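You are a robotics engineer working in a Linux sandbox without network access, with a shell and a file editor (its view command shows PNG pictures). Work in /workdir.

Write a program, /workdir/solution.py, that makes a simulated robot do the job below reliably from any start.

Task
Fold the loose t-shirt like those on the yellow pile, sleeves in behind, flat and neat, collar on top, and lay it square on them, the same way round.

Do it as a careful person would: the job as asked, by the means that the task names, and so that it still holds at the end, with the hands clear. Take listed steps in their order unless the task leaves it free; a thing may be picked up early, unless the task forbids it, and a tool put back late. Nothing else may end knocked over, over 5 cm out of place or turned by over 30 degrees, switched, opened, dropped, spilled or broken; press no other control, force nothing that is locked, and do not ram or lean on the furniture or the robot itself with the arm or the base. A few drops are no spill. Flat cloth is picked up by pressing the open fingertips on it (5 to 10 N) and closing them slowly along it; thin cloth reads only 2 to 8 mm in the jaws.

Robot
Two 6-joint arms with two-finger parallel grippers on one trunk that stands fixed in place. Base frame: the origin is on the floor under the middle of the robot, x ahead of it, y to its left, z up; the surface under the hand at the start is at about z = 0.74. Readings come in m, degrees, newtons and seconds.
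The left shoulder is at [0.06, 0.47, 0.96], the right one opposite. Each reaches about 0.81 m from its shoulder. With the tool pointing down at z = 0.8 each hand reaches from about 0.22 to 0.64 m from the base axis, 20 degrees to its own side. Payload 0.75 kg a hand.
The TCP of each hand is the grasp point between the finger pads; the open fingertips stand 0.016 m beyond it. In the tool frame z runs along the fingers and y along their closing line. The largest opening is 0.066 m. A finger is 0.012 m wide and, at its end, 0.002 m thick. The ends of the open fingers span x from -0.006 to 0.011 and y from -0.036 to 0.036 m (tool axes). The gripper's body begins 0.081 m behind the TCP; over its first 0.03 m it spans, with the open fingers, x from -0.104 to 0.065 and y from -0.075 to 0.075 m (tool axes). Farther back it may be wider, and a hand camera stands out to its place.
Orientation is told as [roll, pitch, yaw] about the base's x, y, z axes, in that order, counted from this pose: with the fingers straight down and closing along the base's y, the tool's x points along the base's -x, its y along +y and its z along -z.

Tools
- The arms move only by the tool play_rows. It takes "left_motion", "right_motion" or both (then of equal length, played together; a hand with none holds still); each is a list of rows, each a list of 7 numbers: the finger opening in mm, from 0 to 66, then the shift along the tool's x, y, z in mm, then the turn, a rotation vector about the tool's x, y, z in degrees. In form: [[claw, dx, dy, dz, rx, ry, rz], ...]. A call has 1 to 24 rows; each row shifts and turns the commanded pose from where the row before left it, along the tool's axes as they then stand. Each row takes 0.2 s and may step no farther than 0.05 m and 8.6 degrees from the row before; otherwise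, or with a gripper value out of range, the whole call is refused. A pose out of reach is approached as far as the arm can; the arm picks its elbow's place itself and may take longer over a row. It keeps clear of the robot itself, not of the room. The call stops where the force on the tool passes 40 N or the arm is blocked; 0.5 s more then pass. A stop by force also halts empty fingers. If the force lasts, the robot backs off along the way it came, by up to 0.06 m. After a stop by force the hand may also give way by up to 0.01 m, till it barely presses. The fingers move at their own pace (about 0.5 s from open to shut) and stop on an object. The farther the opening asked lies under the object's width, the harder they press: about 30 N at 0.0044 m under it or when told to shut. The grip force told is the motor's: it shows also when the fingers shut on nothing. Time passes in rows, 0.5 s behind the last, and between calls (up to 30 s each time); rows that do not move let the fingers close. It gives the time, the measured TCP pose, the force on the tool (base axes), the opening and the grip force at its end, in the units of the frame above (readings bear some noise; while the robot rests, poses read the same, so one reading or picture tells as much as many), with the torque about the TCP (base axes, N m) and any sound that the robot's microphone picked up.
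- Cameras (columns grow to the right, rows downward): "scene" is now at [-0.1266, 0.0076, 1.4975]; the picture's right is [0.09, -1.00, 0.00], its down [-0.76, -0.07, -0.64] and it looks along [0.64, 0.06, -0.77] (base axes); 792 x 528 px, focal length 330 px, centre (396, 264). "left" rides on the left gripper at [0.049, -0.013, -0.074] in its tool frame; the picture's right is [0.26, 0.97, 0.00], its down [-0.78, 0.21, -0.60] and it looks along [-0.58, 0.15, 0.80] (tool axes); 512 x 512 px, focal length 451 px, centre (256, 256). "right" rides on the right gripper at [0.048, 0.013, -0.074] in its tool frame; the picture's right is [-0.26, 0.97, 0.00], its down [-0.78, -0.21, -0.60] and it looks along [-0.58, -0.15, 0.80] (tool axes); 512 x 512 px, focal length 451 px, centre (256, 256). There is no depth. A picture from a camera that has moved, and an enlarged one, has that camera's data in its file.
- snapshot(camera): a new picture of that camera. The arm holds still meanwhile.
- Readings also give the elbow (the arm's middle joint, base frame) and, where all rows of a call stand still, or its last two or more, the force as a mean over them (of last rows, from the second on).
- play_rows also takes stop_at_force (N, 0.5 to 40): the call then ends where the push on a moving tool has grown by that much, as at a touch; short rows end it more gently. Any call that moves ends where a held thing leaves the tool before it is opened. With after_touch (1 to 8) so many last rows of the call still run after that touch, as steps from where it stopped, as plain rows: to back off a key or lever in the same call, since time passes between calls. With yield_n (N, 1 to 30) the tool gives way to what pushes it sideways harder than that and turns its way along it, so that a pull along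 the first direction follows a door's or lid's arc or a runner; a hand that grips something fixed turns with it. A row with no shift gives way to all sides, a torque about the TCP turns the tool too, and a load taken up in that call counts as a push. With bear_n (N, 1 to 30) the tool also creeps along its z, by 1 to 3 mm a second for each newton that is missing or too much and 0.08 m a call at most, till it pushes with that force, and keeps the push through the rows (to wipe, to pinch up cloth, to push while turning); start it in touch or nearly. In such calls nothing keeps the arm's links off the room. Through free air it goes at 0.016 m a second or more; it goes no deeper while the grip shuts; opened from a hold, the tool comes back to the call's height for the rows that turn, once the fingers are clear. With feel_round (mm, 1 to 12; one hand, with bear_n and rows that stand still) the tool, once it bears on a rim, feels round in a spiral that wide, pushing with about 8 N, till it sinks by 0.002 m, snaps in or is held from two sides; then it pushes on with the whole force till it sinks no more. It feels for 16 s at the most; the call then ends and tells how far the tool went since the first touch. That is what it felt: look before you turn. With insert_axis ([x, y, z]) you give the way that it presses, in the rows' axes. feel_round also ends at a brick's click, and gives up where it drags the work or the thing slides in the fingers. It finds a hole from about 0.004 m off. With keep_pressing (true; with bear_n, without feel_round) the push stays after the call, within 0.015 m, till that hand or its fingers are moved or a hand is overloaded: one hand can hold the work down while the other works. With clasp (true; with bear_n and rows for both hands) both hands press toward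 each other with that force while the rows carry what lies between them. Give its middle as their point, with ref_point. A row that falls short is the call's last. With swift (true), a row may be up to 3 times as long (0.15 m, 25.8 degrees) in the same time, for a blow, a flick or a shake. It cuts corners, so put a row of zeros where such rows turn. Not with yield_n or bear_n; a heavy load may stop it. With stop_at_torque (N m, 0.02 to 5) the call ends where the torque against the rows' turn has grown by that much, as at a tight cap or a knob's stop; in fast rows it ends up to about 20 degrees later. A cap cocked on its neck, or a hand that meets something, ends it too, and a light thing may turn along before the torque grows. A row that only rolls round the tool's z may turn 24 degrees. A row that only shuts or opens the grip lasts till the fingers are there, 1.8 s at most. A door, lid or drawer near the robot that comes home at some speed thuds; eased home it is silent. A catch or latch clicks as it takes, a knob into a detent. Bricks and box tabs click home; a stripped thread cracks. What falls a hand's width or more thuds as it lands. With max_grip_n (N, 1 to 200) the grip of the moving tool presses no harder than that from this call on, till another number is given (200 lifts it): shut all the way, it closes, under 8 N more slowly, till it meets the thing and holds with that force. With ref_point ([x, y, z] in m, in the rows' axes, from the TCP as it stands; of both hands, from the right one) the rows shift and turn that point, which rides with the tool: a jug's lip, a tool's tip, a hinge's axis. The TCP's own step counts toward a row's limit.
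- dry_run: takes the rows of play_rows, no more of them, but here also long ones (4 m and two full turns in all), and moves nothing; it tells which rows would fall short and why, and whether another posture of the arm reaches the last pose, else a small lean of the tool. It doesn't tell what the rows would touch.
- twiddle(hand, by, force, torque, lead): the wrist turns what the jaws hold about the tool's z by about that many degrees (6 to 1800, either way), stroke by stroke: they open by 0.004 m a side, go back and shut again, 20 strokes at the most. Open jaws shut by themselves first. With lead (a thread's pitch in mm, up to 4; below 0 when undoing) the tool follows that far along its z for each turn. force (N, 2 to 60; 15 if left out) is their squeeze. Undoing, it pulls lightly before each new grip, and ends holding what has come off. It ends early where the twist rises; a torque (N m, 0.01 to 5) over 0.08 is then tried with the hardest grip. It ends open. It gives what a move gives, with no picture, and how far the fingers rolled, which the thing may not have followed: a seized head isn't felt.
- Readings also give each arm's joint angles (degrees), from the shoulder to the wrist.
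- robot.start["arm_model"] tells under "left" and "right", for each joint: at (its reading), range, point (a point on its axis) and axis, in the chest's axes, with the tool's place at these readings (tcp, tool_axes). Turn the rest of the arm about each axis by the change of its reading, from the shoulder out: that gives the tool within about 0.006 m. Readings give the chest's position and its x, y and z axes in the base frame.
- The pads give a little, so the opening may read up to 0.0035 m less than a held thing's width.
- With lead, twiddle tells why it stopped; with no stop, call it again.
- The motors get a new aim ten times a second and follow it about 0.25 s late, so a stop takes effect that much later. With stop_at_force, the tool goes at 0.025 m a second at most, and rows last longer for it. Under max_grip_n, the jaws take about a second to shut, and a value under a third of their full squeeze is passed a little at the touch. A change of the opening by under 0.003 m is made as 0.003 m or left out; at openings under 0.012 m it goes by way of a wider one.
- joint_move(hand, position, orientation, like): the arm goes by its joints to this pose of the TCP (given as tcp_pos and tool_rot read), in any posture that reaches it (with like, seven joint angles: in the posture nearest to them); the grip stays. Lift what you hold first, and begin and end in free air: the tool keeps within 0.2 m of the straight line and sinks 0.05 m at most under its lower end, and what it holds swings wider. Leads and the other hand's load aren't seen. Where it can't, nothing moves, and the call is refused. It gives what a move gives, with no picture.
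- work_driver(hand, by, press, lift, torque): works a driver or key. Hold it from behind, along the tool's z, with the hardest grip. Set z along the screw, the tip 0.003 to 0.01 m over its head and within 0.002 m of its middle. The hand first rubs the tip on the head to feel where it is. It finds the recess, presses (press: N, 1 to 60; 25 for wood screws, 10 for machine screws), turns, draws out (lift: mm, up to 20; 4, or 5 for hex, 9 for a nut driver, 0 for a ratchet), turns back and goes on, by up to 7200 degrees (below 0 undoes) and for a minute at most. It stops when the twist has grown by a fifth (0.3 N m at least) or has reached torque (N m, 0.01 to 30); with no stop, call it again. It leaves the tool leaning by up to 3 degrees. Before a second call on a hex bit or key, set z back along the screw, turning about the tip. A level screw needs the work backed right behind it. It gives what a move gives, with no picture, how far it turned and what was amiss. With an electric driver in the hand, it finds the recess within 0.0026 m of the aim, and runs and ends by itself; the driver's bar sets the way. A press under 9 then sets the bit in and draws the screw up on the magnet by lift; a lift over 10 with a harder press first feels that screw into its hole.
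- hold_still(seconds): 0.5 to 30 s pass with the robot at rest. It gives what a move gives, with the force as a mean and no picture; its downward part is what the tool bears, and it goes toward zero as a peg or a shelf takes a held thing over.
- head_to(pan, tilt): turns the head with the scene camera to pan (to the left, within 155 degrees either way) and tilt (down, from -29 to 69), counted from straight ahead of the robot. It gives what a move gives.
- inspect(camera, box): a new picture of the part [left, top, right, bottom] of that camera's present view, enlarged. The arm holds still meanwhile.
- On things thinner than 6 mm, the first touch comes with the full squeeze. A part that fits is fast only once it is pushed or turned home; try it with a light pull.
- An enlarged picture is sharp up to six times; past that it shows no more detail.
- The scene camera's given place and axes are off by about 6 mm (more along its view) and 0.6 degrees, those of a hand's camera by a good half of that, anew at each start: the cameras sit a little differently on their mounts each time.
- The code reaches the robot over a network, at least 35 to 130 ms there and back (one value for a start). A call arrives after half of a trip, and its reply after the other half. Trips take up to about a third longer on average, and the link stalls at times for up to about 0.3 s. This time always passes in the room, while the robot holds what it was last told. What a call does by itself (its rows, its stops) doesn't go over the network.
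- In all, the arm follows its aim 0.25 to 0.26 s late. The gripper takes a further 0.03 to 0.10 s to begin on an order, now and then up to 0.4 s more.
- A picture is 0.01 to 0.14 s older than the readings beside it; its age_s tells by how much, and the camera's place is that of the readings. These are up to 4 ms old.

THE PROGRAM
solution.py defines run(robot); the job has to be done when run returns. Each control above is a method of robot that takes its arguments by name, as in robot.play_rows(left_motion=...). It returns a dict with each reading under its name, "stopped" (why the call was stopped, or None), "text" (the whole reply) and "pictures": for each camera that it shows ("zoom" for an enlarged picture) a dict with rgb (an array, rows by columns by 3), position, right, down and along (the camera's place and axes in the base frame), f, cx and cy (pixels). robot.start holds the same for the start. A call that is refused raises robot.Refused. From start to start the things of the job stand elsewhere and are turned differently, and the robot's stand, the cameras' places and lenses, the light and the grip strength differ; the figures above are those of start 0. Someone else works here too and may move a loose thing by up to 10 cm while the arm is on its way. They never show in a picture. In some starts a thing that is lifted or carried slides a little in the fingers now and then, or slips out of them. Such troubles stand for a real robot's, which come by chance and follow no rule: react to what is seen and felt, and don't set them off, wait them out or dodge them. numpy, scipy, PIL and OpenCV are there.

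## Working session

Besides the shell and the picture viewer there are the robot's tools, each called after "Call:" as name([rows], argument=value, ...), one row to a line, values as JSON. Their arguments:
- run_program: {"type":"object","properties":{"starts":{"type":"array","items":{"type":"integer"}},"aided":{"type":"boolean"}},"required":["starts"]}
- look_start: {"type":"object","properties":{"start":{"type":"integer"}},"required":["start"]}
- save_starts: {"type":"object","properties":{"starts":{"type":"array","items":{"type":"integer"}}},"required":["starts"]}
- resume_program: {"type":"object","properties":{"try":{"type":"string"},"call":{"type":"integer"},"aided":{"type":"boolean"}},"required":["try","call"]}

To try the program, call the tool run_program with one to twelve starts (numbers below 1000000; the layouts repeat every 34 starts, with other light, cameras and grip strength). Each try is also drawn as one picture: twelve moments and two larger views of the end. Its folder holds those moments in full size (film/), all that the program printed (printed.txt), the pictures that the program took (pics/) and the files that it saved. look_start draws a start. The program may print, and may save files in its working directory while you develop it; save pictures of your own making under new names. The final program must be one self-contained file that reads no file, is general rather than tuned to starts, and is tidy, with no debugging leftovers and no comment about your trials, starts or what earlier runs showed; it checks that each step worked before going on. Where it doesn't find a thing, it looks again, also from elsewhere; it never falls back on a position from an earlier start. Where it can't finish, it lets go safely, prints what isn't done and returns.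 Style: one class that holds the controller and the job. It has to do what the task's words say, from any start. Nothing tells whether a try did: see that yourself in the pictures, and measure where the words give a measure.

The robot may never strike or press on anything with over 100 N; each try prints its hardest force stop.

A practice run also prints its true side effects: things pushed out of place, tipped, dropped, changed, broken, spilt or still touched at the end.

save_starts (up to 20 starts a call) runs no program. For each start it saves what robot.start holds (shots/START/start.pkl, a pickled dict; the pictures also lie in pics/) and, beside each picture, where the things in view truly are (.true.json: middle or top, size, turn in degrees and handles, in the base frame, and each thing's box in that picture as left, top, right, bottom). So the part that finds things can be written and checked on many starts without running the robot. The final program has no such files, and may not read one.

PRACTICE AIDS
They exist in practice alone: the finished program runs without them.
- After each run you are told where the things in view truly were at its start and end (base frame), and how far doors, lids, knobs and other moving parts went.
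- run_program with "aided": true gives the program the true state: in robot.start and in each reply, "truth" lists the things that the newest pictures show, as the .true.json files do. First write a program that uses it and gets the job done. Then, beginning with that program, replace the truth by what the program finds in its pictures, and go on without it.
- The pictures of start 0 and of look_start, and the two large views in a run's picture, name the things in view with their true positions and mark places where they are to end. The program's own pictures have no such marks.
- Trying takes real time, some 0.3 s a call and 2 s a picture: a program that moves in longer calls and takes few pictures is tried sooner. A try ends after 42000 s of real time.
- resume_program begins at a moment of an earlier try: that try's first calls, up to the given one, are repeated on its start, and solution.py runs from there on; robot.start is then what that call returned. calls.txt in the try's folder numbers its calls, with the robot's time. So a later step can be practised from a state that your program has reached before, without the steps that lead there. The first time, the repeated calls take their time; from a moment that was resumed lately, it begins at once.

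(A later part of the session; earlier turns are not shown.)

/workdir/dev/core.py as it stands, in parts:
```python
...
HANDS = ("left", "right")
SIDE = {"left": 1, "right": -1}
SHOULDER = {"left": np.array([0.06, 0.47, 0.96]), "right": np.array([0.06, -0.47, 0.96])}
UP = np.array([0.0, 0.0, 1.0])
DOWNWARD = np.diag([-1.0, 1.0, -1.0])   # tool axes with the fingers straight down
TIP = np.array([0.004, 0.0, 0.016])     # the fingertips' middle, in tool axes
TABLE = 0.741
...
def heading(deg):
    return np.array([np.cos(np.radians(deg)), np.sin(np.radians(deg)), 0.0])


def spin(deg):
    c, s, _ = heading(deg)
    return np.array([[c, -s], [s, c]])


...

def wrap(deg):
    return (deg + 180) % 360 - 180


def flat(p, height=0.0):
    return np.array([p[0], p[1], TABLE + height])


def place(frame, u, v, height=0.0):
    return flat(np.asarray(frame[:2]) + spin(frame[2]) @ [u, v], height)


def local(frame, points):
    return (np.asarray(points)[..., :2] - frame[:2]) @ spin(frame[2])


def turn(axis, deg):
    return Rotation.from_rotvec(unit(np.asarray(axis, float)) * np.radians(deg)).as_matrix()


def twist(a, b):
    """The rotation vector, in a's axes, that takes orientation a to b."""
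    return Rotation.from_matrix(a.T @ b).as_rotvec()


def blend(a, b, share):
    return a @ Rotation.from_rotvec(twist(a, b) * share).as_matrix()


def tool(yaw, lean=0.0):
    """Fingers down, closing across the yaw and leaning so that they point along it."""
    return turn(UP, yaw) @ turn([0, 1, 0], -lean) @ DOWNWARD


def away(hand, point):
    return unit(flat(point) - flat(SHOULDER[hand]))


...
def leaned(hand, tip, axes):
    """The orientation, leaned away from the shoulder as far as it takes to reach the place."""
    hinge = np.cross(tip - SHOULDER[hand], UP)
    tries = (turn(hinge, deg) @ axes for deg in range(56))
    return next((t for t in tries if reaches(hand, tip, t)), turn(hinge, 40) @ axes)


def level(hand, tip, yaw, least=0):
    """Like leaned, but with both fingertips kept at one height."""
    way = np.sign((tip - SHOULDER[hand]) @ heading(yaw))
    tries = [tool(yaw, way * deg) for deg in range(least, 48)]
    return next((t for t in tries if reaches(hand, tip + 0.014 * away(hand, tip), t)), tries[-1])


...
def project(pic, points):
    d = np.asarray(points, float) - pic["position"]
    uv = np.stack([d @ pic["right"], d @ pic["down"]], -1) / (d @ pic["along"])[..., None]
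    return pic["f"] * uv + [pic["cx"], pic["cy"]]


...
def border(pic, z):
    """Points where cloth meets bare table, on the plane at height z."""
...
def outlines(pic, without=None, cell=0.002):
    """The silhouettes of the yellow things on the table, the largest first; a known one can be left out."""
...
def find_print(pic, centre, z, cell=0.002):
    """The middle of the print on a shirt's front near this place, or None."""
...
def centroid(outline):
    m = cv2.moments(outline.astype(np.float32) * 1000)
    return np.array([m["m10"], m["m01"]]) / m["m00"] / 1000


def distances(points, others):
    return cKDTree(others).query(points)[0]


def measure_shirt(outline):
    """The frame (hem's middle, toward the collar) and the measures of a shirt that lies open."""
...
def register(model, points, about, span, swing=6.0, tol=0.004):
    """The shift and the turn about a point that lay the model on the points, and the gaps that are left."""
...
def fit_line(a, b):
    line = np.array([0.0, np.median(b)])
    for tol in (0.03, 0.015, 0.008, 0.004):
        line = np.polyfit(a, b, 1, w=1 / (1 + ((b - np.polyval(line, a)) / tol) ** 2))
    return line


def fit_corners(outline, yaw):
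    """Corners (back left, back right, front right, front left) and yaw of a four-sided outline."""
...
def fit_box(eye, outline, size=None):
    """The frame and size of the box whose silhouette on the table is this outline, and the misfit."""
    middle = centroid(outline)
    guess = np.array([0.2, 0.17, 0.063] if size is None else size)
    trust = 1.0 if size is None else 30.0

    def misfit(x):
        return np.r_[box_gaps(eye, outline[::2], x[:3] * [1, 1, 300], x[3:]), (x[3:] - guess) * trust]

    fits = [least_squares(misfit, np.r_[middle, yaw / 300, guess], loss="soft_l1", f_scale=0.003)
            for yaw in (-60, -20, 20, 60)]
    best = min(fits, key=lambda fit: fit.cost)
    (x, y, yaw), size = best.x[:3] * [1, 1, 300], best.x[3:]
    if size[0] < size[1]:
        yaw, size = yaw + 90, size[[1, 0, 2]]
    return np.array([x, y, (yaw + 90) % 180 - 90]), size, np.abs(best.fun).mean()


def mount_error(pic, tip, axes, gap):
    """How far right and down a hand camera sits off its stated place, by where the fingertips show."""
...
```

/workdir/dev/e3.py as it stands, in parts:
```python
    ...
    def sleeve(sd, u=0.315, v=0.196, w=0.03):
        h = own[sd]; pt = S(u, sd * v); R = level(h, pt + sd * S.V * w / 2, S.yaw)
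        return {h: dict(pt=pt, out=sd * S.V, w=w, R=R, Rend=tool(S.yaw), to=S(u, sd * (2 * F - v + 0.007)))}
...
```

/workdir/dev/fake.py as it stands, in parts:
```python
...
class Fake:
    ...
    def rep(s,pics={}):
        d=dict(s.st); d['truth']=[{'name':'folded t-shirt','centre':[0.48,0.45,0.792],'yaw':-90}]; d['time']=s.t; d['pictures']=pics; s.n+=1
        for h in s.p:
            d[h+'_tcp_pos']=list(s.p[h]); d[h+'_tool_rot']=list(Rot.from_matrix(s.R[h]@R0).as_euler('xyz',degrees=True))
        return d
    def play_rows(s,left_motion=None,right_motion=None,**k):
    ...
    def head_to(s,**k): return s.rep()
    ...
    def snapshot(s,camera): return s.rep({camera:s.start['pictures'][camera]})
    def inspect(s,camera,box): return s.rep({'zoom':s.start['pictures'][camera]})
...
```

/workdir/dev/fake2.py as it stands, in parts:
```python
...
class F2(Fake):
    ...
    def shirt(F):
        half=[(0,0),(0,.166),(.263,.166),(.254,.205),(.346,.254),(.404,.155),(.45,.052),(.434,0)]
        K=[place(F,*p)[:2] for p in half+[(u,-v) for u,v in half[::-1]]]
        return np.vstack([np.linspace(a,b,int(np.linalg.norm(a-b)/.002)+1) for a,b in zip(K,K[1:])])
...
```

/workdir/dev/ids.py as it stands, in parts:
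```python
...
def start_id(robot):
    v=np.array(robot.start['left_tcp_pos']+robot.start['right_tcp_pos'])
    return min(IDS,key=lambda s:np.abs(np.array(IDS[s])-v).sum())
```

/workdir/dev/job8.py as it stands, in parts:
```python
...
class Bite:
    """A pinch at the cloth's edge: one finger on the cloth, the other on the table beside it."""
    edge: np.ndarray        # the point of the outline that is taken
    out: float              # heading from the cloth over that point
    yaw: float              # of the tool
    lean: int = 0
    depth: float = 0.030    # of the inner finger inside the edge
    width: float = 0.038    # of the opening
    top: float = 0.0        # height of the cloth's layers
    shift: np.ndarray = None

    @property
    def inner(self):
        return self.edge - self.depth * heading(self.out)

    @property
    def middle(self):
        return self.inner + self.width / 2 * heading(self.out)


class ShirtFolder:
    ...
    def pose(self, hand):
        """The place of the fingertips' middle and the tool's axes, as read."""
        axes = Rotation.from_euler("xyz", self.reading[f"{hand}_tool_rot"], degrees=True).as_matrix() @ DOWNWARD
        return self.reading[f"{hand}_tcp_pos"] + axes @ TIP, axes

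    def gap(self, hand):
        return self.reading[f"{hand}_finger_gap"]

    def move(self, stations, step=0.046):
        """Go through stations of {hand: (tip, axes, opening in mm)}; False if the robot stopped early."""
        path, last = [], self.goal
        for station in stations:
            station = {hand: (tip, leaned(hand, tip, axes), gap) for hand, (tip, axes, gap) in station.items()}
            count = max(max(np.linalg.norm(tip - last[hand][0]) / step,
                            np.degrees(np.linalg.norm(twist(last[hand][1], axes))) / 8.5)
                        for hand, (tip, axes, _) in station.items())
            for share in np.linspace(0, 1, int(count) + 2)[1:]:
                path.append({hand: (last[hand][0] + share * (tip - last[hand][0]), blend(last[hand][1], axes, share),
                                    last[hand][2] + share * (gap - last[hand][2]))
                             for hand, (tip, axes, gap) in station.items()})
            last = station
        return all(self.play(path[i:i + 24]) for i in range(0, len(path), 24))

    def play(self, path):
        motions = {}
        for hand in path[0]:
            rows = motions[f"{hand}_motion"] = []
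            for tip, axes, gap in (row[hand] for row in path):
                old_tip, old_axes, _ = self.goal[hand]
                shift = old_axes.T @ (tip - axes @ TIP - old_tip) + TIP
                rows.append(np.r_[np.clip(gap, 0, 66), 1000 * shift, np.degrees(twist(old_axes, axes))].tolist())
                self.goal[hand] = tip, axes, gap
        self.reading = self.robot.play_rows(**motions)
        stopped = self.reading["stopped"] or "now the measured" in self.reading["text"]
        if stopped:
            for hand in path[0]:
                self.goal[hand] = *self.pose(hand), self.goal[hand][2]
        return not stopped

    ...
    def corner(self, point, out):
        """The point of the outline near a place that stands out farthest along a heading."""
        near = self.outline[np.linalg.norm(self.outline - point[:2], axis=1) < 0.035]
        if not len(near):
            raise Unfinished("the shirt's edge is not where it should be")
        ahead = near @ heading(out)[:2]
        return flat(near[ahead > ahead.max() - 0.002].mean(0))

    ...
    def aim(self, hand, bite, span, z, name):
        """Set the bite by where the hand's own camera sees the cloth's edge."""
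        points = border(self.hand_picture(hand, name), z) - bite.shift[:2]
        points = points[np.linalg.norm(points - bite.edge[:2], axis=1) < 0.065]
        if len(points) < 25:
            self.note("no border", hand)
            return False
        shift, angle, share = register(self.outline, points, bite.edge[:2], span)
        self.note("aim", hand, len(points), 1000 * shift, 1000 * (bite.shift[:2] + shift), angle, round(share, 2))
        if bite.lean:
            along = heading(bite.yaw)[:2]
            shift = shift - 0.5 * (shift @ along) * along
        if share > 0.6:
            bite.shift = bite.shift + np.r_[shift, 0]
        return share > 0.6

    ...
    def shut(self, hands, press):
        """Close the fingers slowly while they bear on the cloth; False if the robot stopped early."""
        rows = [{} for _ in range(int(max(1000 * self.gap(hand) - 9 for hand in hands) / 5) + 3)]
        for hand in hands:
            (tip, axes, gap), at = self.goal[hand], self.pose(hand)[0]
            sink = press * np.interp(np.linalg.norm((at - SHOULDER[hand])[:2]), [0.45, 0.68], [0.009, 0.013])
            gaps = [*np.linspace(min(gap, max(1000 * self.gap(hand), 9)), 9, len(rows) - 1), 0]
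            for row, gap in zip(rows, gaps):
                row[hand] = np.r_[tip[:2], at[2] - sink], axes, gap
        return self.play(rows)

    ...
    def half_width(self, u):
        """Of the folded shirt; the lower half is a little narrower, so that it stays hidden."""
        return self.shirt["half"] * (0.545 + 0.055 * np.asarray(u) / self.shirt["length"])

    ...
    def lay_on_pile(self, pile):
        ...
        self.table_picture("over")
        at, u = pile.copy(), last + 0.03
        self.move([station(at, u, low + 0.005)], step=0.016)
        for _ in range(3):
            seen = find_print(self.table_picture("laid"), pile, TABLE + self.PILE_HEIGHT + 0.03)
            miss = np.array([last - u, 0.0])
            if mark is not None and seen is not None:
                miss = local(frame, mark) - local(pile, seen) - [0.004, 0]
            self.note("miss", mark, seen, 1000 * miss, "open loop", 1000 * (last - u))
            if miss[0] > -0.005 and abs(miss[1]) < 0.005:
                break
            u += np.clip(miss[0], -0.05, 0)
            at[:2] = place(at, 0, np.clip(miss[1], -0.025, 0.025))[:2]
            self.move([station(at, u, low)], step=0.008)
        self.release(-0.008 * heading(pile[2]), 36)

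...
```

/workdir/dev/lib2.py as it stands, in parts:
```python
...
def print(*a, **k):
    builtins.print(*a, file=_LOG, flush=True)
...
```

```bash
cd /workdir/dev; sed -i 's/\[0.2, 0.17, 0.063\]/[0.19, 0.17, 0.063]/; s/trust = 1.0 if/trust = 4.0 if/' core.py
cat > job.py <<'E'


class Unfinished(Exception):
    """The job cannot be finished."""


class Setback(Exception):
    """A step went wrong, but may be tried again."""


@dataclass
class Bite:
    """A pinch at the cloth's edge: one finger on the cloth, the other on the table beside it."""
    edge: np.ndarray        # the point of the outline that is taken
    out: float              # heading from the cloth over that point
    yaw: float              # of the tool
    lean: int = 0           # of the tool, at the least
    depth: float = 0.030    # of the inner finger inside the edge
    width: float = 0.038    # of the opening
    top: float = 0.0        # height of the cloth's layers
    dip: float = 0.0        # of the outer finger, to get down beside them
    shift: np.ndarray = None

    @property
    def inner(self):
        return self.edge - self.depth * heading(self.out)

    @property
    def middle(self):
        return self.inner + self.width / 2 * heading(self.out)


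class ShirtFolder:
    """Folds the shirt on the table and lays it on its pile.

    Only one hand reaches the pile where it stands, so it is drawn to the middle of the table to take the
    shirt, and then put back.
    """

    PARK = {"left": (np.array([0.28, 0.49, 1.045]), tool(-30), 38),
            "right": (np.array([0.30, -0.30, 1.035]), tool(30), 38)}
    VIEWS = ((15, 50), (0, 56), (30, 45))   # of the head: pan, tilt
    HELD = 0.0008                           # the least opening with cloth in the jaws
    DIPS = (0, 2, 4, -1, 3, 6)              # added to a bite's dip after so many misses
    FLIP = "arc"  # dev
    HIGH = 0.1  # dev
    CUFF = 0  # dev
    PRESS = 0.01  # dev

    def __init__(self, robot):
        self.robot = robot
        self.reading = robot.start
        self.goal = {hand: (*self.pose(hand), 1000 * min(self.gap(hand), 0.066)) for hand in HANDS}
        self.trail = []                                         # the way the held cloth has come
        self.misses = dict.fromkeys(HANDS, 0)                   # empty pinches in the present step
        self.mounts = {hand: [] for hand in HANDS}              # errors of the hand cameras' places
        self.offset = {hand: np.zeros(3) for hand in HANDS}     # from the head camera's places to the hands'
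        self.window = self.pic = None                           # the head camera's picture of the table
        self.seen = []                                          # silhouettes of the shirt and of the pile
        self.shirt = self.outline = self.yaw = None             # its measures when open, and how it lies now
        self.pile = self.size = self.home = None
        self.stacked = False

    # Arms

    def pose(self, hand):
        """The place of the fingertips' middle and the tool's axes, as read."""
        axes = Rotation.from_euler("xyz", self.reading[f"{hand}_tool_rot"], degrees=True).as_matrix() @ DOWNWARD
        return self.reading[f"{hand}_tcp_pos"] + axes @ TIP, axes

    def gap(self, hand):
        return self.reading[f"{hand}_finger_gap"]

    def move(self, stations, step=0.046):
        """Go through stations of {hand: (tip, axes, opening in mm)}; False if the robot stopped early."""
        path, last = [], self.goal
        for station in stations:
            station = {hand: (tip, leaned(hand, tip, axes), gap) for hand, (tip, axes, gap) in station.items()}
            count = max(max(np.linalg.norm(tip - last[hand][0]) / step,
                            np.degrees(np.linalg.norm(twist(last[hand][1], axes))) / 8.5)
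                        for hand, (tip, axes, _) in station.items())
            for share in np.linspace(0, 1, int(count) + 2)[1:]:
                path.append({hand: (last[hand][0] + share * (tip - last[hand][0]), blend(last[hand][1], axes, share),
                                    last[hand][2] + share * (gap - last[hand][2]))
                             for hand, (tip, axes, gap) in station.items()})
            last = station
        return all(self.play(path[i:i + 24], step > 0.05) for i in range(0, len(path), 24))

    def play(self, path, swift=False):
        motions = {"swift": True} if swift else {}
        for hand in path[0]:
            rows = motions[f"{hand}_motion"] = []
            for tip, axes, gap in (row[hand] for row in path):
                old_tip, old_axes, _ = self.goal[hand]
                shift = old_axes.T @ (tip - axes @ TIP - old_tip) + TIP
                rows.append(np.r_[np.clip(gap, 0, 66), 1000 * shift, np.degrees(twist(old_axes, axes))].tolist())
                self.goal[hand] = tip, axes, gap
        self.reading = self.robot.play_rows(**motions)
        stopped = self.reading["stopped"] or "now the measured" in self.reading["text"]
        if stopped:
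            for hand in path[0]:
                self.goal[hand] = *self.pose(hand), self.goal[hand][2]
        return not stopped

    def park(self):
        """Lift the hands straight up, and take them out of the view."""
        for _ in range(3):
            lifted = {hand: (np.r_[tip[:2], max(tip[2], min(tip[2] + 0.06, TABLE + 0.14))], axes, gap)
                      for hand, (tip, axes, gap) in self.goal.items()}
            self.move([lifted, self.PARK])
            if all(np.linalg.norm(self.pose(hand)[0] - self.PARK[hand][0]) < 0.02 for hand in HANDS):
                return
            self.goal = {hand: (*self.pose(hand), self.goal[hand][2]) for hand in HANDS}

    # Eyes

    def face(self, pan, tilt):
        self.robot.head_to(pan=pan, tilt=tilt)
        pic = self.robot.snapshot(camera="scene")["pictures"]["scene"]
        uv = project(pic, [flat((x, y)) for x in (0.2, 0.8) for y in (-0.34, 0.62)])
        size = np.array(pic["rgb"].shape[1::-1]) - 1
        self.window = np.clip([uv.min(0), uv.max(0)], 0, size).astype(int).ravel().tolist()

    def table_picture(self):
        return self.robot.inspect(camera="scene", box=self.window)["pictures"]["zoom"]

    def hand_picture(self, hand):
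        pic = dict(self.robot.snapshot(camera=hand)["pictures"][hand])
        error = mount_error(pic, *self.pose(hand), self.gap(hand)) if self.gap(hand) > 0.02 else None
        if error is not None:
            self.mounts[hand].append(error)
        if self.mounts[hand]:
            right, down = np.median(self.mounts[hand], 0)
            pic["position"] = pic["position"] + right * pic["right"] + down * pic["down"]
        return pic

    def tell_apart(self):
        """The silhouettes of the shirt and of the pile; one of them is still where it was."""
        found = outlines(self.pic)[:2]
        if self.stacked:
            return found[:1] * 2
        if len(found) == 1 and self.seen:
            still = max(self.seen, key=lambda old: (distances(old, found[0]) < 0.005).mean())
            found = [still, *outlines(self.pic, still)[:1]]
        if len(found) < 2:
            return []
        return min(permutations(found), key=lambda pair: min(
            (np.linalg.norm(centroid(new) - centroid(old)) for new, old in zip(pair, self.seen)), default=0))

    def look(self, height=0.003):
        """Clear the view, and find the pile and the outline of the shirt, whose edge lies at this height."""
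        self.park()
        for view in (None, *self.VIEWS) if self.window else self.VIEWS:
            if view:
                self.face(*view)
            self.pic = self.table_picture()
            seen = self.tell_apart()
            if seen:
                break
        else:
            raise Unfinished("the shirt and its pile are not both in sight")
        self.seen, eye = seen, self.pic["position"]
        self.outline = eye[:2] + (seen[0] - eye[:2]) * (1 - height / (eye[2] - TABLE))
        self.pile, size, misfit = fit_box(eye, seen[1], self.size)
        self.pile[2] = (self.pile[2] + 45) % 90 - 45
        self.note("pile", self.pile, size, round(1000 * misfit, 1))
        if self.size is None:
            self.size = size

    def check_unmoved(self):
        """With the hands about to touch down, see that things still lie as in the last look."""
        now = border(self.table_picture(), TABLE)
        now = now[distances(now, np.vstack(self.seen)) < 0.11]
        self.note("moved", (distances(now, border(self.pic, TABLE)) > 0.01).sum(), len(now))
        if (distances(now, border(self.pic, TABLE)) > 0.01).sum() > 80:
            raise Setback("things keep being moved")

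    def find_open(self, folded=0):
        """The frame of the shirt (hem's middle, toward the collar) that lies open, or with one side folded."""
        self.look()
        if self.shirt is None:
            frame, self.shirt = measure_shirt(self.outline)
            return frame
        model = self.shirt["outline"].copy()
        if folded:
            model[:, 1] = folded * np.minimum(folded * model[:, 1], self.half_width(model[:, 0]))
        about = centroid(self.outline)
        origin = about - spin(self.yaw) @ centroid(model)
        points = origin + model[folded * model[:, 1] <= 0] @ spin(self.yaw).T
        shift, angle, gaps = register(self.outline, points[::4], about, 0.024, 30)
        self.note("track", shift, round(angle, 1), round((gaps < 0.012).mean(), 2))
        if (gaps < 0.015).mean() < 0.6:
            raise Setback("the shirt does not lie flat")
        return np.r_[(origin - about - shift) @ spin(angle) + about, self.yaw - angle]

    def find_folded(self, height, lengths):
        """The frame of the middle of the folded shirt, whose length must lie within these limits."""
        self.look(height)
        corners, yaw = fit_corners(self.outline, self.yaw)
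        frame = np.r_[corners.mean(0), yaw]
        self.note("folded", frame, 1000 * local(frame, corners).ravel())
        if not lengths[0] < np.ptp(local(frame, corners)[:, 0]) / self.shirt["length"] < lengths[1]:
            raise Setback("the shirt has not taken the shape that it should")
        return frame

    def find_strip(self):
        return self.find_folded(0.005, (0.75, 1.2))

    def find_packet(self):
        return self.find_folded(0.012, (0.35, 0.68))

    def corner(self, point, out):
        """The point of the outline near a place that stands out farthest along a heading."""
        near = self.outline[np.linalg.norm(self.outline - point[:2], axis=1) < 0.035]
        if not len(near):
            raise Setback("the shirt's edge is not where it should be")
        ahead = near @ heading(out)[:2]
        return flat(near[ahead > ahead.max() - 0.002].mean(0))

    def end_bites(self, frame, apart, **shape):
        """Two bites at the near end of the folded shirt, to either side of its axis."""
        uv = local(frame, self.outline)
        lean = int(np.interp(apart, [0.055, 0.07], [39, 34]))
        bites = {}
        for hand, s in SIDE.items():
            u = uv[np.abs(uv[:, 1] - s * apart) < 0.006, 0]
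            if not len(u):
                raise Setback("the folded shirt is too narrow")
            bites[hand] = Bite(place(frame, u.min(), s * apart), frame[2] + 180, frame[2] - 90 * s, lean, **shape)
        return bites

    def aim(self, hand, bite):
        """Set the bite by where the hand's own camera sees the cloth's edge."""
        points = border(self.hand_picture(hand), TABLE + 0.002 + bite.top / 4) - bite.shift[:2]
        points = points[np.linalg.norm(points - bite.edge[:2], axis=1) < 0.065]
        if len(points) < 25:
            self.note("no border", hand)
            return
        shift, angle, gaps = register(self.outline, points, bite.edge[:2], 0.028)
        self.note("aim", hand, len(points), 1000 * shift, 1000 * (bite.shift[:2] + shift), round(angle, 1), round((gaps < 0.004).mean(), 2))
        if bite.lean:
            along = heading(bite.yaw)[:2]
            shift = shift - 0.5 * (shift @ along) * along
        if (gaps < 0.004).mean() > 0.6:
            bite.shift = bite.shift + np.r_[shift, 0]

    # Handling cloth

    def slide(self, frame, goal, spots, top, via):
        """Press on the cloth at spots {hand: (u, v, tool's yaw)} and take its frame to the goal."""
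        centre = np.mean([spot[:2] for spot in spots.values()], 0)
        start, end = place(frame, *centre), place(goal, *centre)
        via = flat(via) if via and abs(goal[2] - frame[2]) > 45 else (start + end) / 2

        def station(share, height):
            now = np.r_[curve(start, via, end, share)[:2], frame[2] + share * (goal[2] - frame[2])]
            poses = {}
            for hand, (u, v, yaw) in spots.items():
                arm = np.array([u, v]) - centre
                arm *= 1 + 0.008 * min(1, 3 * share) / max(np.linalg.norm(arm), 0.01)   # keeps the cloth taut
                poses[hand] = place(now, *arm, height), tool(now[2] + yaw), 30 if len(spots) > 1 else 64
            return poses

        way = max(np.linalg.norm(place(goal, u, v) - place(frame, u, v)) for u, v, _ in spots.values())
        shares = np.linspace(0, 1, int(max(way / 0.022, abs(goal[2] - frame[2]) / 6, 3)) + 2)
        self.move([station(0, top + 0.06), station(0, top + 0.02)])
        for hand in spots:
            if not self.mounts[hand]:
                self.hand_picture(hand)
        self.check_unmoved()
        if self.move([station(0, top + 0.004), station(0, -0.008)] + [station(share, -0.008) for share in shares]
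                     + [station(1, height) for height in (-0.008, top + 0.02, top + 0.06)]):
            self.yaw = goal[2]

    def bring(self, find, goal, slack, spots, top=0.0, via=None):
        """Slide the cloth until it lies within slack (x, y, yaw) of the goal, as the hands reckon places."""
        for attempt in range(4):
            frame = find()
            self.yaw = frame[2]
            felt = frame + np.mean([self.offset[hand] for hand in spots], 0)
            self.note("bring", felt - goal)
            if (np.abs(felt - goal) < np.multiply(slack, 1 + attempt / 6)).all():
                return frame
            if attempt < 3:
                self.slide(felt, np.array(goal), spots, top, via)
        raise Setback("the shirt does not slide to where the hands can work on it")

    def shut(self, hands, press):
        """Close the fingers slowly while they bear on the cloth; False if the robot stopped early."""
        rows = [{} for _ in range(int(max(1000 * self.gap(hand) - 9 for hand in hands) / 5) + 3)]
        for hand in hands:
            (tip, axes, gap), at = self.goal[hand], self.pose(hand)[0]
            sink = press * np.interp(np.linalg.norm((at - SHOULDER[hand])[:2]), [0.45, 0.68], [0.009, 0.013])
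            gaps = [*np.linspace(min(gap, max(1000 * self.gap(hand), 9)), 9, len(rows) - 1), 0]
            for row, gap in zip(rows, gaps):
                row[hand] = np.r_[tip[:2], at[2] - sink], axes, gap
        return self.play(rows)

    def pinch(self, bites):
        """Take the cloth with both hands; a hand that shuts on nothing tries once more."""
        def over(hands, height):
            poses = {}
            for hand in hands:
                bite = bites[hand]
                tip = bite.middle + bite.shift
                dip = 1.9 + 1.6 * away(hand, tip) @ heading(bite.out) + bite.dip
                dip += self.DIPS[self.misses[hand] % len(self.DIPS)]
                axes = turn(heading(bite.out + 90), dip) @ level(hand, tip, bite.yaw, bite.lean)
                if height > 0:
                    tip = tip + (height + bite.top) * UP
                else:
                    tip = tip + (height + 0.007 * np.hypot(*axes[:2, 2])) * UP - 0.005 * away(hand, tip)
                poses[hand] = tip, axes, 1000 * bite.width
            return poses

        todo = list(bites)
        for hand in todo:
            bites[hand].shift = self.offset[hand]
        self.move([over(todo, 0.075), over(todo, 0.02)])
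        self.check_unmoved()
        for hand in todo:
            self.aim(hand, bites[hand])
            self.offset[hand] = bites[hand].shift
        for press in (1, 1.2):
            self.move([over(todo, height) for height in (0.018, 0.008, 0, -0.008, -0.008)])
            self.shots(todo, "pressed")  # dev
            any(self.shut(todo, press) for _ in range(3))
            self.shots(todo, "pinched")  # dev
            todo = [hand for hand in todo if self.gap(hand) < self.HELD]
            if not todo:
                self.trail = [{hand: (self.pose(hand)[0] + 0.004 * UP, self.goal[hand][1], 0) for hand in HANDS}]
                return
            for hand in todo:
                self.misses[hand] += 1
            self.move([over(todo, 0.012), over(todo, 0.04), over(todo, 0.02)])
            for hand in todo:
                self.aim(hand, bites[hand])
            if any(np.linalg.norm(bites[hand].shift - self.offset[hand]) > 0.015 for hand in todo):
                break
        self.release()
        raise Setback("the fingers get no hold of the cloth")

    def carry(self, stations, step=0.046, commit=0):
        """Take held cloth along. If it slips out before the last commit stations, lay it back as it was."""
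        while stations:
            count = len(stations)
            if not self.move(stations, step):
                count = 1 + np.argmin([np.linalg.norm(s["left"][0] - self.pose("left")[0]) for s in stations])
            self.trail, stations = self.trail + stations[:count], stations[count:]
            if min(map(self.gap, HANDS)) < self.HELD and len(stations) >= commit:
                self.move(self.trail[::-1])
                self.release()
                raise Setback("the cloth slips out of the fingers")

    def release(self, ahead=0.0, opening=26):
        steps = ((0, 0), (0, 0), (0.4, 0.004), (0.8, 0.016), (1, 0.04), (1, 0.08))
        self.move([{hand: (tip + share * ahead + up * UP, axes, max(gap, opening))
                    for hand, (tip, axes, gap) in self.goal.items()} for share, up in steps])

    # Folding

    def half_width(self, u):
        """Of the folded shirt; the lower half is a little narrower, so that it stays hidden."""
        return self.shirt["half"] * (0.545 + 0.04 * np.asarray(u) / self.shirt["length"])

    def side_line(self, frame, points, v, last):
        """The line v(u) of a long edge that runs near v, up to u = last; None if too little of it shows."""
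        uv = local(frame, points)
        near = uv[(np.abs(uv[:, 1] - v) < 0.045) & (uv[:, 0] > 0.03) & (uv[:, 0] < last)]
        return fit_line(*near.T) if len(near) > 40 and np.ptp(near[:, 0]) > 0.1 else None

    def fold_side(self, frame, side, across):
        """Fold one side over with its sleeve. The collar lies to the left; across is (v, last) of the other edge."""
        yaw, inward = frame[2], heading(frame[2] - 90 * side)
        cuff, hem = place(frame, *(self.shirt["cuff"] * [1, side])), place(frame, 0, self.shirt["half"] * side)
        bites = {"left": Bite(self.corner(cuff, yaw + 76 * side), yaw + 76 * side, yaw - 180 - 14 * side),
                 "right": Bite(self.corner(hem, yaw + 135 * side), yaw + 135 * side, yaw + 45 * side)}
        ends = {"left": (turn(heading(yaw), side * self.CUFF) @ tool(yaw - 180 + 14 * side), 0.035, 0.062),
                "right": (tool(yaw - 30 * side), 0.024, 0.010)}
        edge = self.side_line(frame, self.outline, *across)
        if edge is None:
            raise Setback("the shirt's side is not straight")
        at = np.array([0.35, 0.02])
        wanted = self.half_width(at) - side * np.polyval(edge, at)
        self.pinch(bites)
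        stations = [{} for _ in range(14)]
        for hand, (axes, height, slack) in ends.items():
            u, v = local(frame, bites[hand].inner)
            start, travel = flat(self.pose(hand)[0]), 2 * (abs(v) - self.half_width(u)) - slack
            for station, share in zip(stations, np.linspace(0, 1, len(stations) + 1)[1:]):
                along = travel * (share + (1 - np.cos(np.pi * share)) / 2) / 2
                up = 0.45 * travel * np.sin(np.pi * share) + 0.003 + share * (height - 0.003)
                station[hand] = start + along * inward + up * UP, blend(self.goal[hand][1], axes, share), 0
        self.carry(stations, commit=5)
        for _ in range(3):
            points = border(self.table_picture(), TABLE + 0.003)
            fold, edge = self.side_line(frame, points, 0.11 * side, 0.39), self.side_line(frame, points, *across)
            if fold is None or edge is None:
                break
            excess = side * np.polyval(fold - edge, at) - wanted
            self.note("excess", 1000 * excess, 1000 * wanted)
            if excess.max() < 0.004:
                break
            pulls = dict(zip(HANDS, np.clip([1.8, 2.2] * excess, 0, 0.04)))
            self.move([{hand: (tip + pulls[hand] * inward, axes, 0) for hand, (tip, axes, _) in self.goal.items()}], 0.01)
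        self.release(0.008 * inward)
        self.look()
        widest = (side * local(frame, self.outline)[:, 1]).max()
        self.note("widest", widest)
        if widest > self.shirt["half"] + 0.02:
            raise Setback("a side of the shirt does not stay folded")

    def fold_first_side(self):
        frame = self.bring(self.find_open, (0.521, -0.19, 90), (0.018, 0.035, 6),
                           {"left": (0.33, 0.09, -92), "right": (0.11, -0.09, -2)}, via=(0.505, -0.09))
        self.fold_side(frame, 1, (-self.shirt["half"], 0.23))

    def fold_second_side(self):
        frame = self.bring(lambda: self.find_open(1), (0.34, -0.18, 90), (0.018, 0.035, 6),
                           {"left": (0.395, 0.01, -150), "right": (0.07, 0.0, -30)}, 0.008)
        self.fold_side(frame, -1, (self.half_width(0.2), 0.39))
        self.yaw -= 180     # from here on it points from the end that is to lie near

    def fold_in_half(self):
        """Turn the shirt so that its collar is near, and lay its upper half over the lower one."""
        frame = self.bring(self.find_strip, (0.51, 0.0, 0), (0.016, 0.03, 4),
                           {"left": (-0.152, 0.0, -90), "right": (0.072, 0.0, 45)}, 0.015, via=(0.44, 0.0))
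        bites = self.end_bites(frame, 0.07, depth=0.04, width=0.05, top=0.008, dip=1.5)
        uv = local(frame, self.outline)
        hem = np.median(uv[(np.abs(uv[:, 1]) < 0.03) & (uv[:, 0] > 0), 0])
        first, inner = np.mean([local(frame, [bite.middle, bite.inner])[:, 0] for bite in bites.values()], 0)
        self.pinch(bites)
        held = {hand: (bite.middle + bite.shift + SIDE[hand] * 0.003 * heading(frame[2] + 90), self.goal[hand][1])
                for hand, bite in bites.items()}

        def station(u, height):
            return {hand: (tip + (u - first) * heading(frame[2]) + height * UP, axes, 0)
                    for hand, (tip, axes) in held.items()}

        self.carry([station(first + 0.02 * share, 0.2 * share) for share in np.linspace(0.1, 1, 10)])
        uv = local(frame, border(self.table_picture(), TABLE + 0.004))
        seen = uv[(np.abs(uv[:, 1]) < 0.03) & (uv[:, 0] > 0), 0]
        drawn = hem - np.median(seen) if len(seen) > 5 else 0.076
        self.note("drawn", len(seen), drawn, "hem", hem, "first", first)
        last = hem - drawn - 0.02
        radius = (hem - inner - 0.02) / 2
        rise = 0.09 if self.FLIP == "low" else 0.9 * radius
        angles = np.radians([10, 32, 56, 78, 87, 90] if self.FLIP == "fast" else np.linspace(10, 90, 12))
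        path = [(last - radius * (1 - np.sin(a)), 0.032 + (rise - 0.032) * np.cos(a)) for a in angles]
        path = [*np.linspace((first + 0.02, 0.2), path[0], 6)[1:-1], *path]
        self.carry([station(*point) for point in path], 0.12 if self.FLIP == "fast" else 0.034, commit=len(angles))
        self.shot("flipped")  # dev
        self.release(0.01 * heading(frame[2]), 30)
        self.find_packet()

    # Stacking

    def draw_pile(self, goal):
        """Press on the pile and draw it to the goal, keeping to the near side of the table."""
        start, end = (frame + self.offset["left"] for frame in (self.pile, goal))
        via = (start + end) / 2
        if abs(start[1] - end[1]) > 0.15:
            via[0] = min(via[0], min(start[0], end[0]) + 0.02)

        def station(share, height):
            at = curve(start, via, end, share)
            return {"left": (flat(at, height), tool(at[2] - via[2]), 62)}

        height = self.size[2] + 0.016
        self.move([station(0, height + 0.06), station(0, height + 0.016), station(0, height + 0.008)])
        self.check_unmoved()
        self.home = self.pile if self.home is None else self.home
        for height in np.arange(height, 0.0, -0.007):
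            before = self.pose("left")[0][2]
            if not self.move([station(0, height)]) or before - self.pose("left")[0][2] < 0.003:
                break
        top = self.pose("left")[0][2] - TABLE
        self.note("top", top, height)
        shares = np.linspace(0, 1, int(max(np.linalg.norm((end - start)[:2]) / 0.022, abs(end - start)[2] / 4)) + 3)
        self.move([station(share, top - self.PRESS) for share in (0, shares[1] / 3, *shares[1:], 1)]
                  + [station(1, top + height) for height in (0.03, 0.08)])

    def bring_pile(self, goal, slack):
        """Draw the pile until it stands within slack (x, y, yaw) of the goal."""
        for attempt in range(4):
            self.note("bring pile", self.pile - goal)
            if (np.abs(self.pile - goal) < np.multiply(slack, 1 + attempt / 3)).all():
                return
            if attempt < 3:
                self.draw_pile(goal)
                self.look(0.012)
        raise Setback("the pile does not slide to its place")

    def lay_on_pile(self):
        """Set the pile in front of the folded shirt, and draw the shirt by its fold up over the pile's collar end."""
        frame = self.bring(self.find_packet, (0.632, 0.0, 0), (0.02, 0.035, 10), {"right": (-0.04, 0.0, 42)}, 0.025)
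        self.bring_pile(np.r_[place(frame, -0.285, 0)[:2], frame[2]], (0.014, 0.02, 5))
        pile, top = self.pile, self.size[2]
        mark = find_print(self.pic, frame, TABLE + 0.033)
        bites = self.end_bites(frame, 0.064, depth=0.035, width=0.045, top=0.022, dip=0.6)
        first, inner = np.mean([local(frame, [bite.middle, bite.inner])[:, 0] for bite in bites.values()], 0)
        self.pinch(bites)
        held = {hand: (local(frame, bite.middle)[1] + SIDE[hand] * 0.003, bite.shift, self.goal[hand][1])
                for hand, bite in bites.items()}

        def station(at, u, height):
            return {hand: (place(at, u, v, height) + shift, turn(UP, at[2] - frame[2]) @ axes, 0)
                    for hand, (v, shift, axes) in held.items()}

        high, low = top + self.HIGH, top + 0.028
        self.carry([station(frame, first, 0.02), station(frame, first - 0.004, 0.05),
                    station(frame, first - 0.008, 0.085), station(pile, 0.13, high - 0.02)], 0.018)
        at, u = pile.copy(), inner + 0.004
        self.move([station(at, 0.07, high), station(at, 0.03, high)], 0.018)
        self.shot("over")  # dev
        self.move([station(at, -0.03, 0.7 * high + 0.3 * low)], 0.018)
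        self.shot("over")  # dev
        self.move([station(at, u, low + 0.01)], 0.018)
        for _ in range(3):
            seen = find_print(self.table_picture(), pile, TABLE + top + 0.03)
            miss = np.array([inner - 0.018 - u, 0.0])
            if mark is not None and seen is not None:
                miss = local(frame, mark) - local(pile, seen) - [0.004, 0]
            self.note("miss", mark, seen, 1000 * miss, "open loop", 1000 * (inner - 0.018 - u))
            u += np.clip(miss[0], -0.04, 0)
            at[:2] = place(at, 0, np.clip(miss[1], -0.025, 0.025))[:2]
            self.move([station(at, u, low)], 0.008)
            if miss[0] > -0.008 and abs(miss[1]) < 0.008:
                break
        self.release(-0.008 * heading(pile[2]), 36)
        self.stacked, self.size = True, self.size + [0.01, 0.01, 0.022]

    def put_pile_back(self):
        if self.home is not None:
            self.look()
            self.bring_pile(self.home, (0.008, 0.008, 3))

    # The job

    def insist(self, step):
        """Do a step; after a setback, begin it anew with a fresh look."""
        self.misses = dict.fromkeys(HANDS, 0)
        for attempt in range(4):
            try:
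                return step()
            except Setback as setback:
                self.note("SETBACK", setback)
                if attempt == 3:
                    raise Unfinished(setback)

    def work(self):
        jobs = {"the shirt is not folded and on its pile":
                (self.fold_first_side, self.fold_second_side, self.fold_in_half, self.lay_on_pile),
                "the pile is not back in its place": (self.put_pile_back,)}
        for failure, steps in jobs.items():
            try:
                for step in steps:
                    self.insist(step)
            except Unfinished as reason:
                print(f"Not done: {failure}, as {reason}.")
        self.park()
E
python3 - <<'E'
s=open('core.py').read()
s=s.replace('''def turn(axis, deg):''','''def curve(start, via, end, share):
    return (1 - share) ** 2 * start + 2 * share * (1 - share) * via + share ** 2 * end


def turn(axis, deg):''')
s=s.replace('''def wrap(deg):
    return (deg + 180) % 360 - 180


''','')
open('core.py','w').write(s)
E
cat > devlog.py <<'E'


import pickle, sys, time, traceback
np.set_printoptions(precision=3, suppress=True, linewidth=220)
_LOG = open('log.txt', 'w')
class Dev(ShirtFolder):
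    k = 0; t0 = time.time(); stage = ''
    TAGS = {'fold_first_side': 'A', 'fold_second_side': 'B', 'fold_in_half': 'H', 'lay_on_pile': 'L', 'put_pile_back': 'P'}
    def note(self, *words):
        print(*[w.round(1) if isinstance(w, np.ndarray) and w.size and np.abs(w).max() > 3 and len(w) != 3 else w for w in words], file=_LOG, flush=True)
    def insist(self, step):
        self.stage = self.TAGS.get(step.__name__, 'X'); self.note('#### step', step.__name__); return super().insist(step)
    def save(self, name, pic):
        self.k += 1
        pickle.dump({'pic': pic, 'read': {k: v for k, v in self.reading.items() if k != 'pictures'}, 'outline': self.outline, 'truth': self.robot.truth}, open(f'v{self.k:02d}_{name}.pkl', 'wb'))
    def table_picture(self, name=None):
        name = self.stage + (name or {'look': 'look', 'check_unmoved': 'hover'}.get(sys._getframe(1).f_code.co_name, 'held'))
        pic = super().table_picture(); self.save(name, pic)
        self.note(f'== v{self.k:02d} {name} call={self.robot.n} t={self.reading["time"]:.0f} real={time.time()-self.t0:.0f}')
        if 'hover' in name: return pic
        for t in self.robot.truth or []:
            if 'loose' in t['name']: self.note('   truth', {k: v for k, v in t.items() if k not in ('box', 'name')})
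        self.note('   piles', [(t['centre'], round(t['yaw'] + 90)) for t in self.robot.truth or [] if t['name'] == 'folded t-shirt'])
        return pic
    shot = table_picture
    def hand_picture(self, hand, name='above'):
        pic = super().hand_picture(hand); self.save(f'{self.stage}{name}_{hand}', pic); return pic
    def shots(self, hands, name):
        for hand in hands: self.save(f'{self.stage}{name}_{hand}', self.robot.snapshot(camera=hand)['pictures'][hand])
    def play(self, path, *a):
        want = dict(path[-1]); ok = super().play(path, *a); l = self.reading
        text = [x for x in l['text'].split('\n') if x and not x.startswith(('left_', 'right_', 'time', 'chest', 'head', 'left joints', 'right joints', 'stops so far', 'truth'))]
        self.note(f'  #{self.robot.n} n={len(path)}', *[f"{h[0]}:{self.pose(h)[0]} e={(1000*(self.pose(h)[0]-want[h][0])).round().astype(int)} F={np.round(l[h+'_wrist_force']).astype(int)} g={1000*self.gap(h):.1f}" for h in want], text or l['stopped'] or '')
        return ok
class Counter:
    def __init__(s, robot): s._r = robot; s.n = 0; s.start = robot.start; s.Refused = robot.Refused; s.truth = None
    def __getattr__(s, name):
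        def call(**kw):
            s.n += 1; r = getattr(s._r, name)(**kw); s.truth = r.get('truth'); return r
        return call
E
cat > e9.py <<'E'
def run(robot):
    sid = start_id(robot); job = Dev(Counter(robot))
    job.FLIP = ("arc", "fast", "low")[sid % 3]
    job.HIGH = (0.07, 0.095, 0.12, 0.095)[sid % 4]
    job.CUFF = (0, 18)[sid // 2 % 2]
    job.PRESS = (0.008, 0.012)[sid // 3 % 2]
    job.note('start', sid, job.FLIP, job.HIGH, job.CUFF, job.PRESS)
    try: job.work()
    except Exception: job.note(traceback.format_exc())
E
cat fake.py
```

```text
"""A kinematic stand-in that checks row limits and catches crashes before a real run."""
import pickle, sys, os, numpy as np
from scipy.spatial.transform import Rotation as Rot
R0=np.diag([-1.,1,-1])
class Fake:
    class Refused(Exception): pass
    def __init__(s,sid):
        s.start=pickle.load(open(f'/workdir/shots/{sid}/start.pkl','rb')); s.st=dict(s.start); s.t=0; s.n=0
        s.p={h:np.array(s.start[h+'_tcp_pos']) for h in('left','right')}
        s.R={h:Rot.from_euler('xyz',s.start[h+'_tool_rot'],degrees=True).as_matrix()@R0 for h in s.p}
    def rep(s,pics={}):
        d=dict(s.st); d['truth']=[{'name':'folded t-shirt','centre':[0.48,0.45,0.792],'yaw':-90}]; d['time']=s.t; d['pictures']=pics; s.n+=1
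        for h in s.p:
            d[h+'_tcp_pos']=list(s.p[h]); d[h+'_tool_rot']=list(Rot.from_matrix(s.R[h]@R0).as_euler('xyz',degrees=True))
        return d
    def play_rows(s,left_motion=None,right_motion=None,**k):
        if left_motion and right_motion: assert len(left_motion)==len(right_motion)
        for h,m in(('left',left_motion),('right',right_motion)):
            if not m: continue
            assert 1<=len(m)<=24; n=len(m)
            for r in m:
                lim=3 if k.get('swift') else 1
                assert 0<=r[0]<=66,r
                assert np.linalg.norm(r[1:4])<=50*lim,(h,r)
                assert np.linalg.norm(r[4:])<=8.6*lim or (np.abs(r[1:6]).max()<1e-6 and abs(r[6])<=24),(h,r)
                s.p[h]=s.p[h]+s.R[h]@np.array(r[1:4])/1000; s.R[h]=s.R[h]@Rot.from_rotvec(np.radians(r[4:])).as_matrix()
                w=s.p[h]-0.2*s.R[h][:,2]-[0.06,0.47 if h=='left' else -0.47,0.96]
                if np.linalg.norm(w)>0.606: sys.stderr.write(f'  reach {h} {s.p[h].round(3)} {np.linalg.norm(w):.3f}\n')
                B=np.array([[x,y,z] for x in(-.104,.065) for y in(-.075,.075) for z in(-.081,-.111)])@s.R[h].T+s.p[h]
                if B[:,1].max()>0.615: sys.stderr.write(f'  wall {h} {s.p[h].round(3)}\n')
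                if B[:,2].min()<0.745: sys.stderr.write(f'  table {h} {s.p[h].round(3)} {B[:,2].min():.3f}\n')
            s.st[h+'_finger_gap']=max(m[-1][0],3.5)/1000
        s.t+=0.2*n+0.7
        return s.rep()
    def head_to(s,**k): return s.rep()
    def hold_still(s,seconds): s.t+=seconds; return s.rep()
    def snapshot(s,camera): return s.rep({camera:s.start['pictures'][camera]})
    def inspect(s,camera,box): return s.rep({'zoom':s.start['pictures'][camera]})
if __name__=='__main__':
    os.makedirs('/tmp/fk',exist_ok=True); os.chdir('/tmp/fk')
    for sid in sys.argv[1:]:
        g={}; exec(compile(open('/workdir/solution.py').read(),'solution','exec'),g)
        f=Fake(int(sid)); g['run'](f); print(sid,'time',round(f.t,1),'calls',f.n)
```

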